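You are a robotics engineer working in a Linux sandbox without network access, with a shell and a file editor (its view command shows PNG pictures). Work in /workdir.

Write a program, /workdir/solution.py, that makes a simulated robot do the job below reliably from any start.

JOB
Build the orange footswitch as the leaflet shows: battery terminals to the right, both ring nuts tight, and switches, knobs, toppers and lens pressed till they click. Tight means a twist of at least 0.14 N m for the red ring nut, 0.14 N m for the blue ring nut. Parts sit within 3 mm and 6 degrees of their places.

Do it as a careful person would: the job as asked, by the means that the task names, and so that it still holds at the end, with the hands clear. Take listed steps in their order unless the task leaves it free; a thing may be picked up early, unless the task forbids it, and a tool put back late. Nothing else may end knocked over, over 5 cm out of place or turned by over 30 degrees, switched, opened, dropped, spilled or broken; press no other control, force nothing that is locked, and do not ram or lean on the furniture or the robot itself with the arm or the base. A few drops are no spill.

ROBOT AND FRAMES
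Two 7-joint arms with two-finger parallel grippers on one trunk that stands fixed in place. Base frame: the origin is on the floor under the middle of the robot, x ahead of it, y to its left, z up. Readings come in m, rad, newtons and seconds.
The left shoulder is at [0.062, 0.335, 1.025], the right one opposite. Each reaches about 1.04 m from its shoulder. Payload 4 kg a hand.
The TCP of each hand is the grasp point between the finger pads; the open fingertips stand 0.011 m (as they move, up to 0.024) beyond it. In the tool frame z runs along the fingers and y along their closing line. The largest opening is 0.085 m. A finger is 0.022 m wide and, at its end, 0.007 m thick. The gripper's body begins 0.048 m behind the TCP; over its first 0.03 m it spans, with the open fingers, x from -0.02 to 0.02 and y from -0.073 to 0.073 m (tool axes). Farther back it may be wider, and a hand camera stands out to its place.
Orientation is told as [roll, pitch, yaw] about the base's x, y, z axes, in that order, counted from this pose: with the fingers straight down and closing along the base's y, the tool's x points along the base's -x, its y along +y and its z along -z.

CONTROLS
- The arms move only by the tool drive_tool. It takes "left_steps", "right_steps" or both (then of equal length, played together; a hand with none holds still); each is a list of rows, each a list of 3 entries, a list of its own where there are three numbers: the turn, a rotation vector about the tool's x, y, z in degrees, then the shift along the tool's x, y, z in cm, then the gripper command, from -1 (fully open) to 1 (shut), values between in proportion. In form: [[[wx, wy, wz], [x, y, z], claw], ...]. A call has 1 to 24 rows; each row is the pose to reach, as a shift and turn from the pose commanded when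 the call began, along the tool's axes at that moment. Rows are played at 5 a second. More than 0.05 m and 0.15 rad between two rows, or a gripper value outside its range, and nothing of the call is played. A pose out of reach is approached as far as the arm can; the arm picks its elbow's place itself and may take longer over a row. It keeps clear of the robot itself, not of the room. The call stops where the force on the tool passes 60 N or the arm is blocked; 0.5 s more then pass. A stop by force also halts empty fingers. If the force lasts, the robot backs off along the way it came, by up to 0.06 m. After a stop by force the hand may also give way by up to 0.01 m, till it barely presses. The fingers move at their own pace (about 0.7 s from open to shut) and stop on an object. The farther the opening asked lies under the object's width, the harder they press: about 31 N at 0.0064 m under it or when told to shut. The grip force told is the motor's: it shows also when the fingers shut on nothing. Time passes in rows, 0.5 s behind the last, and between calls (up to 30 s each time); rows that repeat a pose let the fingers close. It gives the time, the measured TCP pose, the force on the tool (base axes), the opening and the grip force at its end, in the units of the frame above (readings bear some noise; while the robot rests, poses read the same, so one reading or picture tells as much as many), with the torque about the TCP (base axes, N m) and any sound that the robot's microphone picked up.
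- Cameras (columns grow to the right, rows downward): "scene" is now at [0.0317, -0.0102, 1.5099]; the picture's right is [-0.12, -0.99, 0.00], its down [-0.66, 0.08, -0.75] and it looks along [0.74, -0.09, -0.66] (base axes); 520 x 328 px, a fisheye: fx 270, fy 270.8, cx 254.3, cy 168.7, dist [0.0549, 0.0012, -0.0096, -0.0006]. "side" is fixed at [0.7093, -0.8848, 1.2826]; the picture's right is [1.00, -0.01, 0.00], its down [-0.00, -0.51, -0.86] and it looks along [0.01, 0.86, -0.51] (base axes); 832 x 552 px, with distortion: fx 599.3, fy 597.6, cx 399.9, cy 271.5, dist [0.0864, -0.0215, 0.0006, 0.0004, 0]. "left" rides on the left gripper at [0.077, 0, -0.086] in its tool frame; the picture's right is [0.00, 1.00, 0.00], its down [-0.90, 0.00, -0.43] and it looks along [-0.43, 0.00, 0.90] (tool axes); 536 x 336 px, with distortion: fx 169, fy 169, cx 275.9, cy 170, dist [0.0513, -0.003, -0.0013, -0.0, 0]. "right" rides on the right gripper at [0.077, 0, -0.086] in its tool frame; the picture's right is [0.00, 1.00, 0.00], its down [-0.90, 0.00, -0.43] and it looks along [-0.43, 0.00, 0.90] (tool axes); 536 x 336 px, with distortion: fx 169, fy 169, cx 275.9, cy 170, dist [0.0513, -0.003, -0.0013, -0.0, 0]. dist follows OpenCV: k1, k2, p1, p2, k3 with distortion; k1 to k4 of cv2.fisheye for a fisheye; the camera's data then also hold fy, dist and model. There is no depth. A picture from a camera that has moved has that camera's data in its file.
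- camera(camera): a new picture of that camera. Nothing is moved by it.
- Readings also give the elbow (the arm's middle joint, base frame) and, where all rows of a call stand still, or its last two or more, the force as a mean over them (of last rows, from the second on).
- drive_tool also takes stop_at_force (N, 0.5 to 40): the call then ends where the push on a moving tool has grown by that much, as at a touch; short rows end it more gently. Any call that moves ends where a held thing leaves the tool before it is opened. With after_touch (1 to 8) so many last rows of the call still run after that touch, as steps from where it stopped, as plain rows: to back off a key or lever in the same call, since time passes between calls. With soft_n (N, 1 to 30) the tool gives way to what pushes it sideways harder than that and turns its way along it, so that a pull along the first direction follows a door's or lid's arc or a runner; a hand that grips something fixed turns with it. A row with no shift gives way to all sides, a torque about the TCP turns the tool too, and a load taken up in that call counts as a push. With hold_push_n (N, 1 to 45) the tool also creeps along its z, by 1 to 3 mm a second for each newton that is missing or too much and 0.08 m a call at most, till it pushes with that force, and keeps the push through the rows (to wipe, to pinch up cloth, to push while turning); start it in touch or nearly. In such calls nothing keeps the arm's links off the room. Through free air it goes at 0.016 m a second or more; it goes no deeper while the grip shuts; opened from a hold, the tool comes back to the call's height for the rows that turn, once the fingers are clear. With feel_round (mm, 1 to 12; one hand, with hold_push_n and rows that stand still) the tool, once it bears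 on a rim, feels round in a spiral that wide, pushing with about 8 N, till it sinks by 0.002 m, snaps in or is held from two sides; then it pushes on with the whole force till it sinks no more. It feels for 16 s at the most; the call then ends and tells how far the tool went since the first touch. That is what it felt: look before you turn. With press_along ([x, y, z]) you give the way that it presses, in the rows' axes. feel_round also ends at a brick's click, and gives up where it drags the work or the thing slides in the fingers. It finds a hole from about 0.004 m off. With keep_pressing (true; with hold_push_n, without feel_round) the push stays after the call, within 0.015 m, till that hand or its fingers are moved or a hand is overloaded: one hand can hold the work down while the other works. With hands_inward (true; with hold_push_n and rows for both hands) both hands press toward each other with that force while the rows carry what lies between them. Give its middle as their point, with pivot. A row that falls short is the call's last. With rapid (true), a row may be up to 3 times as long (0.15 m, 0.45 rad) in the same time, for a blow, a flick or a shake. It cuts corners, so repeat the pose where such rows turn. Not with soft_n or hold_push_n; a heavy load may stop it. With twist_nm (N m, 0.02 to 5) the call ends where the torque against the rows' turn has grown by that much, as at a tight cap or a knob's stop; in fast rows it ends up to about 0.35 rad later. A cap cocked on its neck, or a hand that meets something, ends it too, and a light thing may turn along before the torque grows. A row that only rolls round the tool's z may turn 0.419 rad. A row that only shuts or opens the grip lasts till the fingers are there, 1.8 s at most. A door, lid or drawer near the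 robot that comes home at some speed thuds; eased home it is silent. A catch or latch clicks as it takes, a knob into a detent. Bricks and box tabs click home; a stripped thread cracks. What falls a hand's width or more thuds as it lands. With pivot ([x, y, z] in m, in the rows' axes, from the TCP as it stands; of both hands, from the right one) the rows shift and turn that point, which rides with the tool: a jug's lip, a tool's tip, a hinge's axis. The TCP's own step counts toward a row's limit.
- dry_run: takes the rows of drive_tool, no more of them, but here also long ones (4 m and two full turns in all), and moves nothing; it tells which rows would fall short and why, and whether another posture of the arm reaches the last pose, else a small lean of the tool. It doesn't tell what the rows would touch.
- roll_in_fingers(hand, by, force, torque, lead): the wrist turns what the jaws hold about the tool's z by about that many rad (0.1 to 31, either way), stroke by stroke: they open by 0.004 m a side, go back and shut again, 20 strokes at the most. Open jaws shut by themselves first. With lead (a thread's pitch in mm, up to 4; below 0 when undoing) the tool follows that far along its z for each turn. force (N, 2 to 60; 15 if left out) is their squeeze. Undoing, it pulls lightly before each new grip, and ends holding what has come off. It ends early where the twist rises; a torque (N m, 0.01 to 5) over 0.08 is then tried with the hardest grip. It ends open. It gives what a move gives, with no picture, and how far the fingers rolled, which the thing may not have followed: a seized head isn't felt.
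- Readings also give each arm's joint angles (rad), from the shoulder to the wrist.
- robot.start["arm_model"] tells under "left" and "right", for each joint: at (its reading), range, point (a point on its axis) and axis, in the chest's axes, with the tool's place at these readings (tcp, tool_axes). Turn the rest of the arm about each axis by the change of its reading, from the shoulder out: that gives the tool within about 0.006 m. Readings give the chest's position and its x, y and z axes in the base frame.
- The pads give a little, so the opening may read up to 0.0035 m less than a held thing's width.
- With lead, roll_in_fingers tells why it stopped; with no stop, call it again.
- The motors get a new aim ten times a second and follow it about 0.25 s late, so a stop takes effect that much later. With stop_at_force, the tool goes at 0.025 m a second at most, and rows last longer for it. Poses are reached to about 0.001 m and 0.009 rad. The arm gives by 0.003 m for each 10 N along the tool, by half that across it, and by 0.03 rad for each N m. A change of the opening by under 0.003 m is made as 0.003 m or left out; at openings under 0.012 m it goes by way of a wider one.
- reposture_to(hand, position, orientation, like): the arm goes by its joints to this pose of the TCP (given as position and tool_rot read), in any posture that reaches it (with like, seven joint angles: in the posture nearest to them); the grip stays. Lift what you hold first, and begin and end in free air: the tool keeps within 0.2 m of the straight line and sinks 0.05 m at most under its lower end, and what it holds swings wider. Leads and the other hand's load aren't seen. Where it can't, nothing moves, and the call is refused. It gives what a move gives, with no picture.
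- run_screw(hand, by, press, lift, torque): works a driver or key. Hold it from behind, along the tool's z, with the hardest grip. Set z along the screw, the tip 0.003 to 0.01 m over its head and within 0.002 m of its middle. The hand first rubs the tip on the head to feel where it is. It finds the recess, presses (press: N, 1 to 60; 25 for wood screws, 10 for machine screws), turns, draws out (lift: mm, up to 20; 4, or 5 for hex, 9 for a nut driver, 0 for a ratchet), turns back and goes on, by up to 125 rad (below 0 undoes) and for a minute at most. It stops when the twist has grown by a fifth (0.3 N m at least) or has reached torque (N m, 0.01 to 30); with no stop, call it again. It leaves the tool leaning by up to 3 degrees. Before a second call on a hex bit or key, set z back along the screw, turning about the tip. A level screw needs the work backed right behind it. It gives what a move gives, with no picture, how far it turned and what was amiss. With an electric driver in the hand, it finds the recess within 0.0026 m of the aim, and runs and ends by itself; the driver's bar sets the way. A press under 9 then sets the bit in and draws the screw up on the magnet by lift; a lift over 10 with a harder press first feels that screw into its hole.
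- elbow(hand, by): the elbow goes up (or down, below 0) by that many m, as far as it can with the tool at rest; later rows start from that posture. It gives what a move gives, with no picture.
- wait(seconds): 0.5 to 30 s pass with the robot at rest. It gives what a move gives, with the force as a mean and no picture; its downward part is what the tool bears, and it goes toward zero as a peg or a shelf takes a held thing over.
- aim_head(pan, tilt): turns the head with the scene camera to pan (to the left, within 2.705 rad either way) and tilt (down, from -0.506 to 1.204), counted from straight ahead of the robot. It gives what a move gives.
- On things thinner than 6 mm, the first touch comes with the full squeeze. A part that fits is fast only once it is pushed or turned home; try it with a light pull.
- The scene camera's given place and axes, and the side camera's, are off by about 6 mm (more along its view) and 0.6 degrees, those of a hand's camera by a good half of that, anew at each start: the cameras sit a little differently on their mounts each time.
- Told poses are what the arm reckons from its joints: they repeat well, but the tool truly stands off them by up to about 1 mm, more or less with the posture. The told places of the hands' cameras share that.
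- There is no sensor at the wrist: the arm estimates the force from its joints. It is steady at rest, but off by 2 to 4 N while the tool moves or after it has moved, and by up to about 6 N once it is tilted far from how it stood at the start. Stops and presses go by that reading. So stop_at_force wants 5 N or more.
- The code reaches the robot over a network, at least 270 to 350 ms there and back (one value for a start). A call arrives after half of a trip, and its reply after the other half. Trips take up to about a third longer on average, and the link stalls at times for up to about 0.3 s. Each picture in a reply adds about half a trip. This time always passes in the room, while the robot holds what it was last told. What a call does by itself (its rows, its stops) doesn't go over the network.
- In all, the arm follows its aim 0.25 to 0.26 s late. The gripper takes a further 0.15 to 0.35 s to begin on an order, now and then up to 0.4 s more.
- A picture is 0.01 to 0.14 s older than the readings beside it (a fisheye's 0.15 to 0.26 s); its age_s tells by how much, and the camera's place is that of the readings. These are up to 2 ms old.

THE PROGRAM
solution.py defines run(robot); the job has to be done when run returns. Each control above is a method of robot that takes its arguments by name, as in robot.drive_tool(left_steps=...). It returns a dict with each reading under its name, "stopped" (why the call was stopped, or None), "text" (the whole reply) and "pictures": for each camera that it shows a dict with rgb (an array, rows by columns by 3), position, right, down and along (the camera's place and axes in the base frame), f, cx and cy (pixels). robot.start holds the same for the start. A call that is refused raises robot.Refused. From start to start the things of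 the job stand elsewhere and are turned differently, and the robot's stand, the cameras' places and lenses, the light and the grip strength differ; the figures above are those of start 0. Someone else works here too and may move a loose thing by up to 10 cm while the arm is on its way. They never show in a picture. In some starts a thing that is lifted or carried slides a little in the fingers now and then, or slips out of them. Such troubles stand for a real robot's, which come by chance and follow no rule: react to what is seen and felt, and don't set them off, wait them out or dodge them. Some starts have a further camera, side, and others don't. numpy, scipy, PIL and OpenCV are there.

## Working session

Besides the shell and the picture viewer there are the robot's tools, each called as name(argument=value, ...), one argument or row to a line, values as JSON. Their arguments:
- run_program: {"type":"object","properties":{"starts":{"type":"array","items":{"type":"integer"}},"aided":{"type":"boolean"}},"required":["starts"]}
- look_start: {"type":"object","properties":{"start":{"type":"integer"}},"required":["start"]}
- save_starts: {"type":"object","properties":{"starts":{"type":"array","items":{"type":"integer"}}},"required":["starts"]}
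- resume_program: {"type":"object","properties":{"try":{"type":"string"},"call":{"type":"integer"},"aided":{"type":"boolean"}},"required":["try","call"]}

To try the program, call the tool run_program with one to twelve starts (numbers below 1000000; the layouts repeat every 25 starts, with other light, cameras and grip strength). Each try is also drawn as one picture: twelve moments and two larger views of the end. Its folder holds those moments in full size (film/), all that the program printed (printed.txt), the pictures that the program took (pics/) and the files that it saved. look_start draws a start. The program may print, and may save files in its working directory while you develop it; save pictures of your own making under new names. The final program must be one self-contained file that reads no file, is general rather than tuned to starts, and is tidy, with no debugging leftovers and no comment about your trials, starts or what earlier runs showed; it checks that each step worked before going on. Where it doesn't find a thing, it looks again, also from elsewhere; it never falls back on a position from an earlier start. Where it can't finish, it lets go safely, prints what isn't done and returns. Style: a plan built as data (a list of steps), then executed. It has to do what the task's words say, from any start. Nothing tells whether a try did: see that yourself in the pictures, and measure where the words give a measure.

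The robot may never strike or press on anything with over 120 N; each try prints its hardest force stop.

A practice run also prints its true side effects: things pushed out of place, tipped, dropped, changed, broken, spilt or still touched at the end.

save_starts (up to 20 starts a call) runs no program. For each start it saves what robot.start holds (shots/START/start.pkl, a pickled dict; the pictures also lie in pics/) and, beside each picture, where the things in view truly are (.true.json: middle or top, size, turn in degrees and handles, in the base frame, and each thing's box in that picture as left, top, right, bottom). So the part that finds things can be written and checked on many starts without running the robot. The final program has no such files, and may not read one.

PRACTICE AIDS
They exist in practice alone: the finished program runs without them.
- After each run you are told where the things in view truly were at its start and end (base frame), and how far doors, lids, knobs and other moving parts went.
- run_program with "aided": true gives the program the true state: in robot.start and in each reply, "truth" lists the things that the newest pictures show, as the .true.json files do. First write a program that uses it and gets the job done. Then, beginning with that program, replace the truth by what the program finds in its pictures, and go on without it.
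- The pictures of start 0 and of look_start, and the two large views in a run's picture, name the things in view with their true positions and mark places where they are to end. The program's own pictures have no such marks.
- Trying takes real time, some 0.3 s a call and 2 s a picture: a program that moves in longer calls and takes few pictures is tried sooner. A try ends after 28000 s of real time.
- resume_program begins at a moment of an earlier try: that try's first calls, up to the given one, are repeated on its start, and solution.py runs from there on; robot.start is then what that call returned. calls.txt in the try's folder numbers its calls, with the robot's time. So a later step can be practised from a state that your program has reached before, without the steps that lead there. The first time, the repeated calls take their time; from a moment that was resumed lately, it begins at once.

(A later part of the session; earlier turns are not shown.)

```bash
cd /workdir/dev; cat src/80_builder.py src/90_main.py
```

```text
# ------------------------------------------------------------------ mounting the parts

ATTEMPTS = 6


class Builder(Porter):
    """Carries out the steps of the plan."""

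    def bring(self, step):
        """Gets the part into a grip in which it can be mounted and returns that move, or None if the
        part turns out to lie on its seat."""
        thing, seat, arm = step.thing, step.seat(self.scene.plate), None
        for _ in range(8):
            self.locate(thing, arm)
            if np.linalg.norm((thing.pose - seat)[:3, 3]) < 4 * MM and thing.kind.apart(thing.pose, seat) < 10 * DEG:
                return None
            move = Planner(self.scene, self.arms, thing, step.handling).first_move(seat, step.entry, self.shunned)
            print("move", move.arm.hand, brief(move.pick, True), brief(move.place, True), move.final)  #DBG
            arm = move.arm
            self.shunned.append(move.pick)
            if self.pick(thing, move):
                self.shunned.pop()
                if move.final:
                    return move
                self.put_down(move)
        raise Setback(f"the {thing.name} couldn't be got into a good grip")

    def insert(self, step, move):
        """Lowers the held part onto its seat, and gives it a firm push if it is one that clicks."""
        arm, load, T, clicks = move.arm, move.arm.load, move.place, step.action == "press"
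        for _ in range(3):
            T = self.tool_for(load, step.seat(arm.plate), T)
            self.travel(arm, shifted(T, min(step.entry + 0.045, 0.09) * EZ))
            self.see_plate(arm, self.see_load(arm))
            T = self.tool_for(load, step.seat(arm.plate), T)
            above = shifted(T, (step.entry + 5 * MM) * EZ)
            if np.linalg.norm(arm.within_reach(above) - above) > MM:
                break
            arm.go(above, settle=1)
            fingers = overlap(T[None], gripper_points(round(arm.width / MM)), self.scene.obstacles())[0]
            allowed = max(fingers, 0) + 4 * MM
            state = lambda tag: print(tag, ((inv(step.seat(arm.plate)) @ arm.tool @ load.held)[:3, 3] / MM).round(1), "allowed", round(allowed / MM, 1), np.round(arm.read("contact_force"), 1), self.link.clicked)  #DBG
            state("above")  #DBG
            if arm.touch(T, 7, 8 * MM) > allowed:
                state("rim")  #DBG
                arm.feel_round(PUSH if clicks else 10)
            state("touch")  #DBG
            if clicks and self.link.clicked:
                return
            if arm.tool[2, 3] - T[2, 3] < allowed:
                if clicks:
                    arm.push()
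                    state("push")  #DBG
                return
            arm.rise(above[2, 3] - arm.aim[2, 3])
        self.shunned.append(load.origin)
        raise Setback(f"the {step.thing.name} doesn't go onto its seat")

    def place(self, step):
        """Puts the part on its seat and lets go of it."""
        move = self.bring(step)
        if move:
            self.insert(step, move)
            self.let_go(move.arm)
        step.thing.pose, step.thing.mounted = step.seat(self.scene.plate), True

    def arm_for(self, step):
        """The arm at work, if it reaches the part's seat with its fingers straight down; else the nearer one."""
        T = pose(step.seat(self.scene.plate)[:3, 3] + 0.04 * EZ, tool_axes(np.pi))
        return min(self.arms, key=lambda arm: (not arm.reaches(T), arm.parked, np.linalg.norm(T[:3, 3] - arm.shoulder)))

    def sits_right(self, step):
        """Whether pictures, from a second side if need be, show the part on its seat."""
        thing, arm, views = step.thing, min(self.arms, key=lambda arm: arm.parked), []
        for _ in range(2):
            views.append(self.view_point(arm, thing.pose[:3, 3], views))
            if thing.kind is not COVER:
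                self.see_plate(arm, views[-1])
            seat = step.seat(arm.plate)
            sights = self.scene.witness(thing, seat[:3, 3], views)
            x, _ = fit(lambda x: sights(nudged(seat, x)), [4 * MM] * 3 + [0.07] * 3, (6, 4, 3, 2), 30)
            there, best = score(sights(seat)), score(sights(nudged(seat, x)))
            print("mounted", round(there, 2), round(best, 2), (x[:3] / MM).round(1), np.degrees(x[3:]).round(1)); [NOTE("mounted", q.view, thing, nudged(seat, x), q.free) for q in sights(seat)]; TRUE(thing, seat)  #DBG
            near = np.linalg.norm(x[:3]) < 3 * MM and thing.kind.apart(seat, nudged(seat, x)) < 6 * DEG
            if max(there, best) > 0.4 and (near or there > best - 0.08):
                return True
        return False

    def fingertips_at(self, arm, point, yaw, opening):
        """The tool pose that has the fingertips at the point, leaning as little as the arm's reach allows."""
        outward = unit((point - arm.shoulder) * [1, 1, 0])
        for lean in (0, 1, 2, 4, 8, 14, 22):
            R = turn(lean * DEG * np.cross(outward, EZ)) @ tool_axes(yaw)
            T = pose(point - tip_depth(opening) * R[:, 2], R)
            if arm.reaches(T):
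                return T
        raise Setback(f"the {arm.hand} hand doesn't reach {point.round(2)}")

    def press_on_top(self, step):
        """Presses on the part with shut fingers."""
        arm, top = self.arm_for(step), step.thing.kind.corners[:, 2].max()
        T = self.fingertips_at(arm, apply(step.seat(arm.plate), top * EZ), np.pi - arm.side * np.pi / 2, 0)
        self.travel(arm, shifted(T, 0.015 * EZ), 0)
        arm.touch(T, 7, 4 * MM)
        print("thumb", round((arm.tool - T)[2, 3] / MM, 1))  #DBG
        arm.push()
        print("thumb", round((arm.tool - T)[2, 3] / MM, 1), self.link.clicked)  #DBG
        arm.rise(0.015)

    def tighten(self, step):
        """Turns a ring nut down. It is tight once the twist has risen and its top is felt at the thread's end."""
        arm, height, gap, twisted = self.arm_for(step), 2 * step.thing.kind.middle, np.inf, False
        yaw = np.pi + heading(step.thing.pose[:3, 3] - arm.shoulder) + 1.0

        def tool_at(z, opening):
            foot = apply(arm.plate, step.place - THREAD * EZ)
            return self.fingertips_at(arm, foot + z * EZ, yaw, opening)

        self.travel(arm, shifted(tool_at(height, 0.015), 0.025 * EZ), 0.034)
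        self.see_plate(arm, arm.look())
        for _ in range(6):
            top, before = tool_at(height, 0.015), gap
            arm.go(shifted(top, (min(gap, THREAD + 5 * MM) + 5 * MM) * EZ), 0.015, settle=3)
            gap = arm.touch(top, 6, 4 * MM, 1.5 * MM)
            arm.rise(5 * MM)
            print("nut", round(gap / MM, 1), twisted); TRUE(step.thing, step.thing.pose)  #DBG
            if twisted and gap < 2.5 * MM:
                step.thing.pose = shifted(step.thing.pose, -THREAD * EZ)
                return
            if gap > THREAD + 5 * MM or not twisted and gap > max(before - MM, 2.5 * MM):
                break
            way = np.clip(gap + MM, 2 * MM, 4.5 * MM)
            arm.grip(0.034)
            arm.touch(tool_at(max(gap, way) + 1.5 * MM, 0.024), 10)
            if twisted:
                arm.turn_nut(-np.pi)
                arm.grip(0.034)
            twisted = arm.turn_nut(2 * np.pi * way / PITCH)
            arm.grip(0.034)
            arm.rise(height + 5 * MM)
        step.thing.mounted = False
        raise Setback(f"the {step.thing.name} doesn't run down its thread")

    def lay(self, step):
        self.place(step)
        if not self.sits_right(step):
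            step.thing.mounted = False
            raise Setback(f"the {step.thing.name} doesn't sit right")

    def press(self, step):
        if not self.link.clicked:
            self.place(step)
        for _ in range(2):
            if not self.link.clicked:
                self.press_on_top(step)
        step.thing.pose, step.thing.mounted = step.seat(self.scene.plate), self.link.clicked
        if not self.link.clicked:
            raise Setback(f"the {step.thing.name} hasn't clicked")

    def screw(self, step):
        if not step.thing.mounted:
            self.lay(step)
        self.tighten(step)

    def carry_out(self, step):
        """Does a step, with a new look at everything after each setback. Returns whether it is done."""
        self.link.clicked, self.shunned = False, []
        for attempt in range(ATTEMPTS):
            try:
                if self.scene is None:
                    self.get_ready()
                elif attempt:
                    self.free_hands()
                    self.survey()
                self.scene.mirages = []
                getattr(self, step.action)(step)
                return True
            except Exception as setback:
                print(f"Setback with the {step.thing.name}: {setback}")
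                isinstance(setback, Setback) or print(traceback.format_exc())  #DBG
        return False

    def withdraw(self):
        """Lets go safely and takes the hands clear of the work."""
        for _ in range(3):
            try:
                self.free_hands()
                for arm in self.arms if self.scene else ():
                    self.park(arm)
                return
            except Exception as setback:
                print(f"Setback while withdrawing: {setback}")


def run(robot):
    plan = make_plan()
    builder = Builder(robot, [step.thing for step in plan])
    while plan and builder.carry_out(plan[0]):
        plan.pop(0)
    builder.withdraw()
    if plan:
        print("Not done:", ", ".join(f"{step.action} the {step.thing.name}" for step in plan))
    else:
        print("The footswitch is built.")
```

```bash
cd /workdir/runs; ls | tail -20; grep -a -n "=====\|Setb\|^move\|^examine\|^hover\|  call\|in hand\|plan cost" 017_start1007/log.txt | cut -c1-200 | head -70
```

```text
010_start5
011_start5
012_start5
013_start5
014_start5
015_start5
016_start102
016_start111
016_start120
017_start100
017_start1007
017_start101
017_start103
017_start106
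017_start109
017_start112
017_start114
017_start119
017_start122
017_start5
18:===== 0 battery call 42 clock 83.1 real 106 cpu 14
19:examine battery 2 0.9 (0.7856,0.3045,0.7655) up [-0.  0.  1.] yaw -90
21:plan cost 0.7 19.8
22:move left (0.783,0.305,0.783) 180/7/0 (0.618,0.110,0.783) 180/7/0 False
23:hover 0.92 (0.7856,0.3045,0.7655) up [-0.  0.  1.] yaw -90 [-0.  0.  0.]
24:in hand 0.89 0.91 [0.  0.1 0.8] [ 0.1 -0.9 -0.1] 48.8
26:examine battery 2 0.92 (0.6214,0.1106,0.7655) up [-0.  0.  1.] yaw -90
28:plan cost 0.2 6.3
29:move right (0.621,0.111,0.785) 270/0/0 (0.696,-0.050,0.788) 270/0/0 True
30:hover -0.07 (0.6214,0.1106,0.7655) up [-0.  0.  1.] yaw -90 [0. 0. 0.]
31:examine battery 2 0.0 False
32:examine battery 2 0.9 (0.5917,0.1905,0.7655) up [-0.  0.  1.] yaw -89
34:plan cost 0.1 7.2
35:move left (0.592,0.193,0.786) 91/7/0 (0.696,-0.047,0.789) 90/7/0 True
36:hover 0.91 (0.5917,0.1905,0.7655) up [-0.  0.  1.] yaw -89 [-0. -0.  0.]
37:in hand 0.88 0.89 [-0.2 -0.   0.3] [ 0.  -0.7 -0. ] 26.5
46:===== 1 red switch call 94 clock 205.9 real 234 cpu 17
47:examine red switch 2 0.92 (0.7515,0.3011,0.7672) up [1. 0. 0.] yaw 63
49:plan cost 2.1 18.0
50:move left (0.746,0.290,0.785) 63/-30/0 (0.758,0.218,0.780) 225/60/0 False
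51:hover 0.96 (0.7515,0.3011,0.7672) up [1. 0. 0.] yaw 63 [0. 0. 0.]
52:in hand 0.98 0.94 [ 0.1 -0.   0.1] [ 0.  -1.9  0. ] 20.9
54:Setback with the red switch: something is in the way of putting the red switch down
69:examine red switch 2 0.93 (0.7520,0.3014,0.7672) up [1. 0. 0.] yaw 63
71:plan cost 5.3 14.2
72:move left (0.742,0.281,0.782) 243/58/0 (0.771,0.244,0.790) 270/-32/0 False
73:hover 0.93 (0.7520,0.3014,0.7672) up [1. 0. 0.] yaw 63 [-0. -0.  0.]
74:Setback with the red switch: the fingers met something at the red switch
89:examine red switch 2 0.92 (0.7517,0.3015,0.7672) up [1. 0. 0.] yaw 63
91:plan cost 2.1 18.0
92:move left (0.746,0.290,0.785) 63/-30/0 (0.758,0.218,0.780) 225/60/0 False
93:hover 0.99 (0.7517,0.3015,0.7672) up [1. 0. 0.] yaw 63 [ 0. -0.  0.]
94:in hand 0.81 0.96 [-0.2  0.  -1.1] [ 0.  -1.4 -0. ] 20.9
96:Setback with the red switch: something is in the way of putting the red switch down
111:examine red switch 2 0.96 (0.7524,0.3021,0.7672) up [1. 0. 0.] yaw 60
113:plan cost 2.1 18.0
114:move left (0.746,0.291,0.785) 60/-30/0 (0.758,0.218,0.780) 225/60/0 False
115:hover 0.99 (0.7525,0.3022,0.7672) up [1. 0. 0.] yaw 60 [0. 0. 0.]
116:in hand 0.98 0.95 [0.1 0.  0.2] [-0.  -1.4  0. ] 21.2
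118:Setback with the red switch: something is in the way of putting the red switch down
133:examine red switch 2 0.96 (0.7536,0.3034,0.7672) up [1. 0. 0.] yaw 58
135:plan cost 2.2 18.0
136:move left (0.747,0.292,0.785) 58/-30/0 (0.758,0.218,0.780) 225/60/0 False
137:hover 1.0 (0.7536,0.3033,0.7672) up [1. 0. 0.] yaw 58 [-0. -0.  0.]
138:in hand 0.96 0.93 [ 0.2 -0.   0.2] [ 0. -3. -0.] 20.9
140:Setback with the red switch: something is in the way of putting the red switch down
155:examine red switch 2 0.95 (0.7526,0.3026,0.7672) up [1. 0. 0.] yaw 56
157:plan cost 2.2 18.0
158:move left (0.745,0.292,0.785) 56/-30/0 (0.758,0.218,0.780) 225/60/0 False
159:hover 0.97 (0.7526,0.3026,0.7672) up [1. 0. 0.] yaw 56 [-0. -0.  0.]
160:in hand 0.95 0.9 [ 0. -0. -0.] [-0. -1.  0.] 21.2
162:Setback with the red switch: something is in the way of putting the red switch down
163:===== end call 417 clock 961.5 real 961 cpu 74
```

```bash
cd /workdir/runs; sed -n '/===== 2/,$p' 017_start122/log.txt | cut -c1-200 | grep -av "^seek\|survey" | head -70
```

```text
===== 2 blue switch call 110 clock 238.2 real 273 cpu 21
examine blue switch 2 0.93 (0.6042,0.3724,0.7580) up [ 1.   -0.01  0.05] yaw 78
   TRUE blue stomp switch [-0.8 -1.4 -2.3] tilt 78 87.2 yaw 161.0 77.7 [0.745, 0.776]
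plan cost 16.4 10.2
move left (0.598,0.351,0.774) 251/65/-6 (0.696,-0.109,0.807) 270/-22/0 True
hover 0.84 (0.6042,0.3724,0.7580) up [ 1.   -0.01  0.05] yaw 78 [ 0. -0.  0.]
in hand 0.87 0.95 [0.4 0.  2.1] [-0.1 -2.4  0.1] 21.5
   truth blue stomp switch [ 0.  -2.   0.1] tilt 10 2.5 yaw -179.0 90.1
plate [-0.1 -0.3] -0.03 0.93
above [-0.1  0.6 10.2] allowed 4.0 [ 0.2 -2.   0.2] False
rim [0.2 1.2 5.5] allowed 4.0 [-0.7 -1.7  1.2] False
  call 131 stopped in row 8 (left hand): it sank and bears again, or is held from two sides; the commanded pose is now th []
touch [-0.2 -0.5  0.6] allowed 4.0 [-1.  -1.6  2.3] False
push [0.7 0.2 0.2] allowed 4.0 [-0.6 -1.6  3.7] False
thumb 0.7
thumb 0.4 False
thumb 0.5
thumb 0.3 False
Setback with the blue switch: the blue switch hasn't clicked
Setback with the blue switch: the blue switch isn't to be found
Setback with the blue switch: the blue switch isn't to be found
Setback with the blue switch: the blue switch isn't to be found
Setback with the blue switch: the blue switch isn't to be found
Setback with the blue switch: the blue switch isn't to be found
===== end call 670 clock 1527.4 real 1354 cpu 90
```

```bash
cd /workdir/runs; ls 017_start122 | head -30; sed -n 122,145p <(grep -av "  view" 017_start122/replies.txt) | cut -c1-420; cd /workdir/dev; cat nv.py; cat g1.py | head -30
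```

```text
calls.txt
film
film.png
log.txt
notes.pkl
pics
printed.txt
replies.txt
solution.py
state0.pkl
state1.pkl
state2.pkl
views.pkl
157  right_steps=1 |t 344.1 [0.6212, -0.3379, 0.8745] [-0.002, 0.002, -1.571] [0.2, -0.4, 0.4] [-0.16, 0.06, 0.11] 0.0853 0.1
159  right_steps=7 |t 347.1 [0.7612, -0.4272, 0.8755] [0.002, 0.0, -1.571] [0.4, 0.3, 1.1] [-0.24, 0.13, 0.08] 0.0853 0.1
161  right_steps=7 |t 349.9 [0.6402, -0.5175, 0.8753] [0.002, 0.002, -1.571] [0.1, 0.0, 1.0] [0.02, 0.09, 0.08] 0.0853 0.1
163  right_steps=15 |t 354.2 [0.6805, -0.4506, 0.8909] [-0.002, 0.002, -3.14] [0.9, -0.7, 1.1] [-0.03, 0.21, 0.03] 0.0853 0.0
164  left_steps=14 |t 358.8 [0.6913, 0.0014, 0.8237] [0.002, -0.002, 2.88] [0.3, -1.1, 2.2] [0.16, 0.04, 0.15] 0.0847 0.2
166  left_steps=16 |t 363.3 [0.7471, 0.1507, 0.875] [-0.003, 0.002, 1.573] [-1.8, 1.6, 1.9] [-0.29, -0.31, 0.12] 0.0847 0.0
168  left_steps=7 |t 366.3 [0.6214, 0.237, 0.8755] [-0.003, 0.002, 1.573] [-0.6, -0.1, 0.3] [0.12, 0.06, 0.04] 0.0847 0.1
169 elbow hand=left by=0.2 |t 368.2 [0.6215, 0.2369, 0.8756] [-0.002, 0.002, 1.573] [-0.5, -0.1, 1.1] [0.06, -0.22, 0.12] 0.0847 0.1 left hand out of reach, approached as far as the arm can: row 1
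170  left_steps=1 |t 369.2 [0.6215, 0.237, 0.8756] [-0.002, 0.0, 1.564] [-0.5, 0.0, 1.1] [0.09, -0.17, 0.16] 0.0847 0.1
172  left_steps=7 |t 372.0 [0.7618, 0.3263, 0.8755] [0.006, 0.0, 1.566] [-1.2, 0.0, 0.7] [-0.14, -0.07, -0.01] 0.0847 0.1
174  left_steps=7 |t 374.9 [0.641, 0.4172, 0.8759] [0.006, 0.0, 1.566] [-1.8, 0.4, 1.0] [0.05, -0.27, 0.04] 0.0847 0.1
176  left_steps=15 |t 386.0 [0.6809, 0.3499, 0.8917] [0.0, 0.0, 3.136] [-0.7, 0.8, 0.2] [-0.11, 0.11, 0.05] 0.0847 0.1
177  right_steps=16 |t 390.1 [0.6965, -0.1151, 0.7959] [0.003, 0.002, -1.834] [0.6, 0.6, 1.1] [-0.17, 0.02, 0.16] 0.0853 0.0
179  right_steps=18 |t 395.0 [0.7383, -0.1348, 0.8225] [0.092, -0.337, -0.277] [-0.8, 1.7, 0.8] [-0.2, -0.01, 0.0] 0.0853 0.1
180 elbow hand=right by=0.2 |t 396.5 [0.7383, -0.1349, 0.8224] [0.092, -0.337, -0.277] [-0.4, 1.6, 0.6] [-0.34, 0.07, -0.12] 0.0853 0.0 right hand out of reach, approached as far as the arm can: row 1
181  right_steps=1 |t 397.5 [0.7382, -0.1349, 0.8223] [0.092, -0.337, -0.277] [-0.4, 1.6, 0.6] [-0.33, 0.06, -0.11] 0.0853 0.0
183  right_steps=14 |t 401.8 [0.6964, -0.0548, 0.7838] [-0.002, 0.0, -1.305] [0.3, 1.1, -0.2] [-0.2, 0.09, 0.13] 0.0853 0.1
185  right_steps=12 |t 405.7 [0.6888, -0.2388, 0.7966] [0.339, -0.089, -1.323] [0.1, 0.0, 0.7] [-0.12, 0.1, 0.08] 0.0853 0.1
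187  right_steps=11 |t 410.5 [0.8285, -0.0791, 0.7949] [0.338, -0.089, -1.325] [-0.3, 2.3, 1.4] [-0.3, 0.1, -0.12] 0.0853 0.2
189  right_steps=14 |t 415.6 [0.5577, -0.0542, 0.7852] [0.002, -0.002, -1.307] [-0.4, 0.4, -0.6] [-0.16, -0.13, 0.09] 0.0853 0.0
191  right_steps=22 |t 421.5 [0.7483, -0.1434, 0.8393] [-0.168, 0.175, 2.375] [-1.0, 1.3, 0.8] [-0.01, -0.09, -0.08] 0.0853 0.1
192  right_steps=22 |t 426.7 [0.8292, -0.1822, 0.8301] [0.045, -0.345, -0.129] [0.2, 1.4, 0.9] [-0.36, 0.1, -0.02] 0.0853 0.1 right hand out of reach, approached as far as the arm can: row 20 (row 20: joint 7 at its end (1 is at the shoulder); short by 0.001 m and 0.105 rad)
193  right_steps=22 |t 428.1 [0.8287, -0.1821, 0.8299] [0.045, -0.346, -0.147] [-0.3, 0.9, 0.6] [-0.06, 0.1, 0.12] 0.0853 0.3 right hand out of reach, approached as far as the arm can: row 1 (row 1: joint 7 at its end (1 is at the shoulder); short by 0.001 m and 0.122 rad)
194  right_steps=12 |t 429.1 [0.8287, -0.1819, 0.8302] [0.047, -0.345, -0.147] [-0.4, 0.9, 0.7] [-0.06, 0.08, 0.1] 0.0853 0.0 right hand out of reach, approached as far as the arm can: row 1 (row 1: joint 7 at its end (1 is at the shoulder); short by 0.001 m and 0.14 rad)
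from vt import *
from PIL import Image
def stream(p):
    f=open(p,'rb');o=[]
    while True:
        try:o.append(pickle.load(f))
        except EOFError:return o
KINDS={s.thing.name:s.thing.kind for s in make_plan()};KINDS['plate']=PLATE;KINDS['lid']=LID
def getview(p):
    c=Camera();c.mount,c.board=p[3],p[4];return View(p[0],c,p[2])
def run_dir(r): return glob.glob(f'/workdir/runs/{int(r):03d}_*')[0] if r.isdigit() else '/workdir/runs/'+r
if __name__=='__main__':
    d=run_dir(sys.argv[1]);P=stream(d+'/views.pkl')
    if sys.argv[2]=='v':   # raw views
        ims=[cv2.putText(P[int(n)][0]['rgb'].copy(),n,(3,14),0,.5,(255,255,0),1) for n in sys.argv[3:]]
        if len(ims)==1: ims=[cv2.resize(ims[0],None,fx=2,fy=2,interpolation=cv2.INTER_CUBIC)];w=1
        else: w=2
    elif sys.argv[2]=='c':   # crops about the fingers
        ims=[cv2.putText(cv2.resize(P[int(n)][0]['rgb'][120:290,191:361],(400,400),interpolation=cv2.INTER_CUBIC),n,(3,14),0,.5,(255,255,0),1) for n in sys.argv[3:]];w=3
    else:
        ims=[];w=5
        for tag,n,name,T,free in stream(d+'/notes.pkl'):
            if sys.argv[2] not in(tag,'all') or (sys.argv[3:] and not any(a in name or a==str(n) for a in sys.argv[3:])): continue
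            v=getview(P[n]);free=np.unpackbits(free)[:v.free.size].reshape(v.free.shape)>0
            ims.append(tile(Sight(v,KINDS[name],inv(v.camera.mount)@T if tag=='held' else inv(v.eye)@T,free),240,txt=f'{n} {tag} {name}'))
    w=min(w,len(ims));ims+=[ims[0]*0]*(-len(ims)%w)
    Image.fromarray(np.vstack([np.hstack(ims[i:i+w]) for i in range(0,len(ims),w)])).save('/workdir/dev/a.png')
from nv import *
import vt,glob
def notes(pat,names=None,tags=None):
    for d in sorted(glob.glob('/workdir/runs/'+pat)):
        P=stream(d+'/views.pkl');seen=set()
        for tag,n,name,T,free in stream(d+'/notes.pkl'):
            if (names and not any(a in name for a in names)) or (tags and tag not in tags) or (tag,n,name) in seen: continue
            seen.add((tag,n,name));v=getview(P[n]);free=np.unpackbits(free)[:v.free.size].reshape(v.free.shape)>0
            yield d.split('/')[-1],tag,n,name,Sight(v,KINDS[name],inv(v.camera.mount)@T if tag=='held' else inv(v.eye)@T,free)
if __name__=='__main__':
  I=[];O=[]
  for d,tag,n,name,s in notes('016*',['card','battery']):
    v=s.view;w,zoom,labels=s.draw();m=cv2.resize((labels==1).astype(np.uint8),v.free[w].shape[::-1],interpolation=cv2.INTER_NEAREST)
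    hsv=cv2.cvtColor(cv2.GaussianBlur(v.rgb,(0,0),.6),cv2.COLOR_RGB2HSV)
    if name=='card': I.append(hsv[w][(cv2.erode(m,disc(1))>0)&s.free[w]])
    out=v.free.copy();out[w]=False;out&=cv2.dilate((v.map('green')>.5).astype(np.uint8),disc(10))==0;O.append(hsv[out][::7])
  for A in(np.vstack(I),np.vstack(O)):
    H,_,_=np.histogram2d(A[:,1],A[:,0],[[0,.04,.07,.1,.14,.18,.22,.27,.35,1.1],[0,40,55,70,85,100,115,130,145,160,175,200,360]]);print((H/len(A)*1000).round().astype(int))
```

```bash
cd /workdir/runs; sed -n 1,17p 017_start1007/log.txt; grep -av "  view" 017_start1007/replies.txt | awk '$1>=100 && $1<=116' | cut -c1-380
```

```text
calib right 0.87 [ 0.6958 -0.05    0.7571] -89.88
calib left 0.67 [ 0.6953 -0.0499  0.7569] -90.14
battery (0.7856,0.3041,0.7655) up [-0.  0.  1.] yaw -91
red switch (0.7511,0.3008,0.7672) up [1. 0. 0.] yaw 63
blue switch (0.7137,0.3446,0.7672) up [1. 0. 0.] yaw -72
card (0.6809,0.1595,0.7658) up [-0.  0.  1.] yaw -90
cover (0.8440,0.0818,0.7735) up [-0.06 -0.13  0.99] yaw -61
washer (0.7863,-0.3198,0.7660) up [-0.  0.  1.] yaw -0
washer (0.7876,-0.2393,0.7660) up [-0.  0.  1.] yaw -1
red ring nut (0.7321,-0.2220,0.7610) up [-0.  0.  1.] yaw -7
blue ring nut (0.6642,-0.2991,0.7610) up [-0.  0.  1.] yaw 2
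knob (0.8195,-0.3993,0.7660) up [0. 0. 1.] yaw -4
knob (0.7603,-0.3669,0.7660) up [-0.  0.  1.] yaw -1
knob (0.6762,-0.3620,0.7660) up [-0.  0.  1.] yaw 0
red topper (0.5961,-0.2180,0.7630) up [-0.  0.  1.] yaw 4
blue topper (0.6166,-0.3211,0.7630) up [-0.  0.  1.] yaw 4
lens (0.6362,-0.3703,0.7633) up [-0.  0.  1.] yaw -2
100  left_steps=22 |t 224.2 [0.7468, 0.2909, 0.8179] [-0.269, -0.323, 1.819] [-1.3, 0.3, -0.2] [-0.2, -0.07, 0.06] 0.0455 0.1
101  left_steps=9 |t 226.8 [0.7459, 0.29, 0.8151] [0.0, -0.522, 1.105] [-0.4, 1.0, 1.8] [-0.36, 0.15, 0.01] 0.0455 0.0
103  left_steps=3 |t 228.8 [0.7462, 0.2893, 0.8113] [0.0, -0.522, 1.105] [-0.4, 0.8, 1.5] [-0.37, 0.08, 0.14] 0.0324 0.0
104  left_steps=6 stop_at_force=10 |t 230.9 [0.7461, 0.2898, 0.7846] [0.0, -0.522, 1.105] [-0.1, 0.8, 1.4] [-0.35, 0.18, 0.06] 0.0324 0.0
105  left_steps=1 |t 232.4 [0.7463, 0.2897, 0.7851] [0.0, -0.524, 1.105] [-0.2, 0.9, 1.8] [-0.3, 0.12, 0.04] 0.0209 30.9
106  left_steps=3 stop_at_force=20 |t 233.8 [0.7457, 0.2895, 0.7996] [0.0, -0.522, 1.105] [-1.0, -1.0, 1.4] [-0.15, 0.1, -0.01] 0.0209 30.6
107  left_steps=22 |t 239.2 [0.757, 0.2268, 0.8331] [-0.536, 0.864, -2.995] [-1.6, 1.9, 0.1] [-0.36, -0.01, -0.21] 0.0209 31.0
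108  left_steps=7 |t 241.4 [0.7591, 0.2177, 0.8046] [-0.002, 1.053, -2.358] [-1.1, 1.2, 1.6] [-0.35, 0.11, 0.09] 0.0209 30.4
109 elbow hand=left by=0.2 |t 245.2 [0.7593, 0.2175, 0.8048] [0.0, 1.053, -2.358] [-1.3, 0.2, 1.0] [-0.25, 0.08, -0.06] 0.0209 30.8 left hand out of reach, approached as far as the arm can: row 1
110  left_steps=1 |t 246.2 [0.759, 0.2176, 0.8043] [-0.002, 1.053, -2.36] [-1.4, 0.3, 1.1] [-0.27, 0.08, -0.07] 0.0209 30.3
112  left_steps=1 |t 248.0 [0.7582, 0.2179, 0.7994] [0.009, 1.079, -2.349] [-1.0, 1.1, 1.4] [-0.29, 0.03, -0.01] 0.0209 30.1
113  left_steps=9 stop_at_force=6 |t 249.5 [0.7586, 0.2174, 0.7978] [0.009, 1.072, -2.349] [-0.8, 2.6, 1.5] [-0.45, 0.17, -0.16] 0.0209 30.9 stopped in row 4 (left hand): the force on the tool changed by as much as was asked; the commanded pose now lies on the row's line, as far along as the tool got
114  left_steps=1 |t 250.6 [0.7585, 0.2182, 0.7983] [0.002, 1.079, -2.354] [-0.4, 2.0, 1.9] [-0.45, 0.0, -0.08] 0.0209 30.5
115  left_steps=22 |t 255.9 [0.7476, 0.2808, 0.835] [-0.286, -0.522, 1.571] [-0.4, 0.3, 1.2] [-0.22, 0.1, 0.05] 0.0209 31.1
116  left_steps=22 |t 260.6 [0.746, 0.2909, 0.8289] [0.503, 0.136, -0.71] [-0.5, 1.4, -0.1] [-0.38, -0.05, 0.05] 0.0209 31.1 left hand out of reach, approached as far as the arm can: row 18 (row 18: joint 7 at its end (1 is at the shoulder); short by 0.0 m and 0.105 rad)
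```

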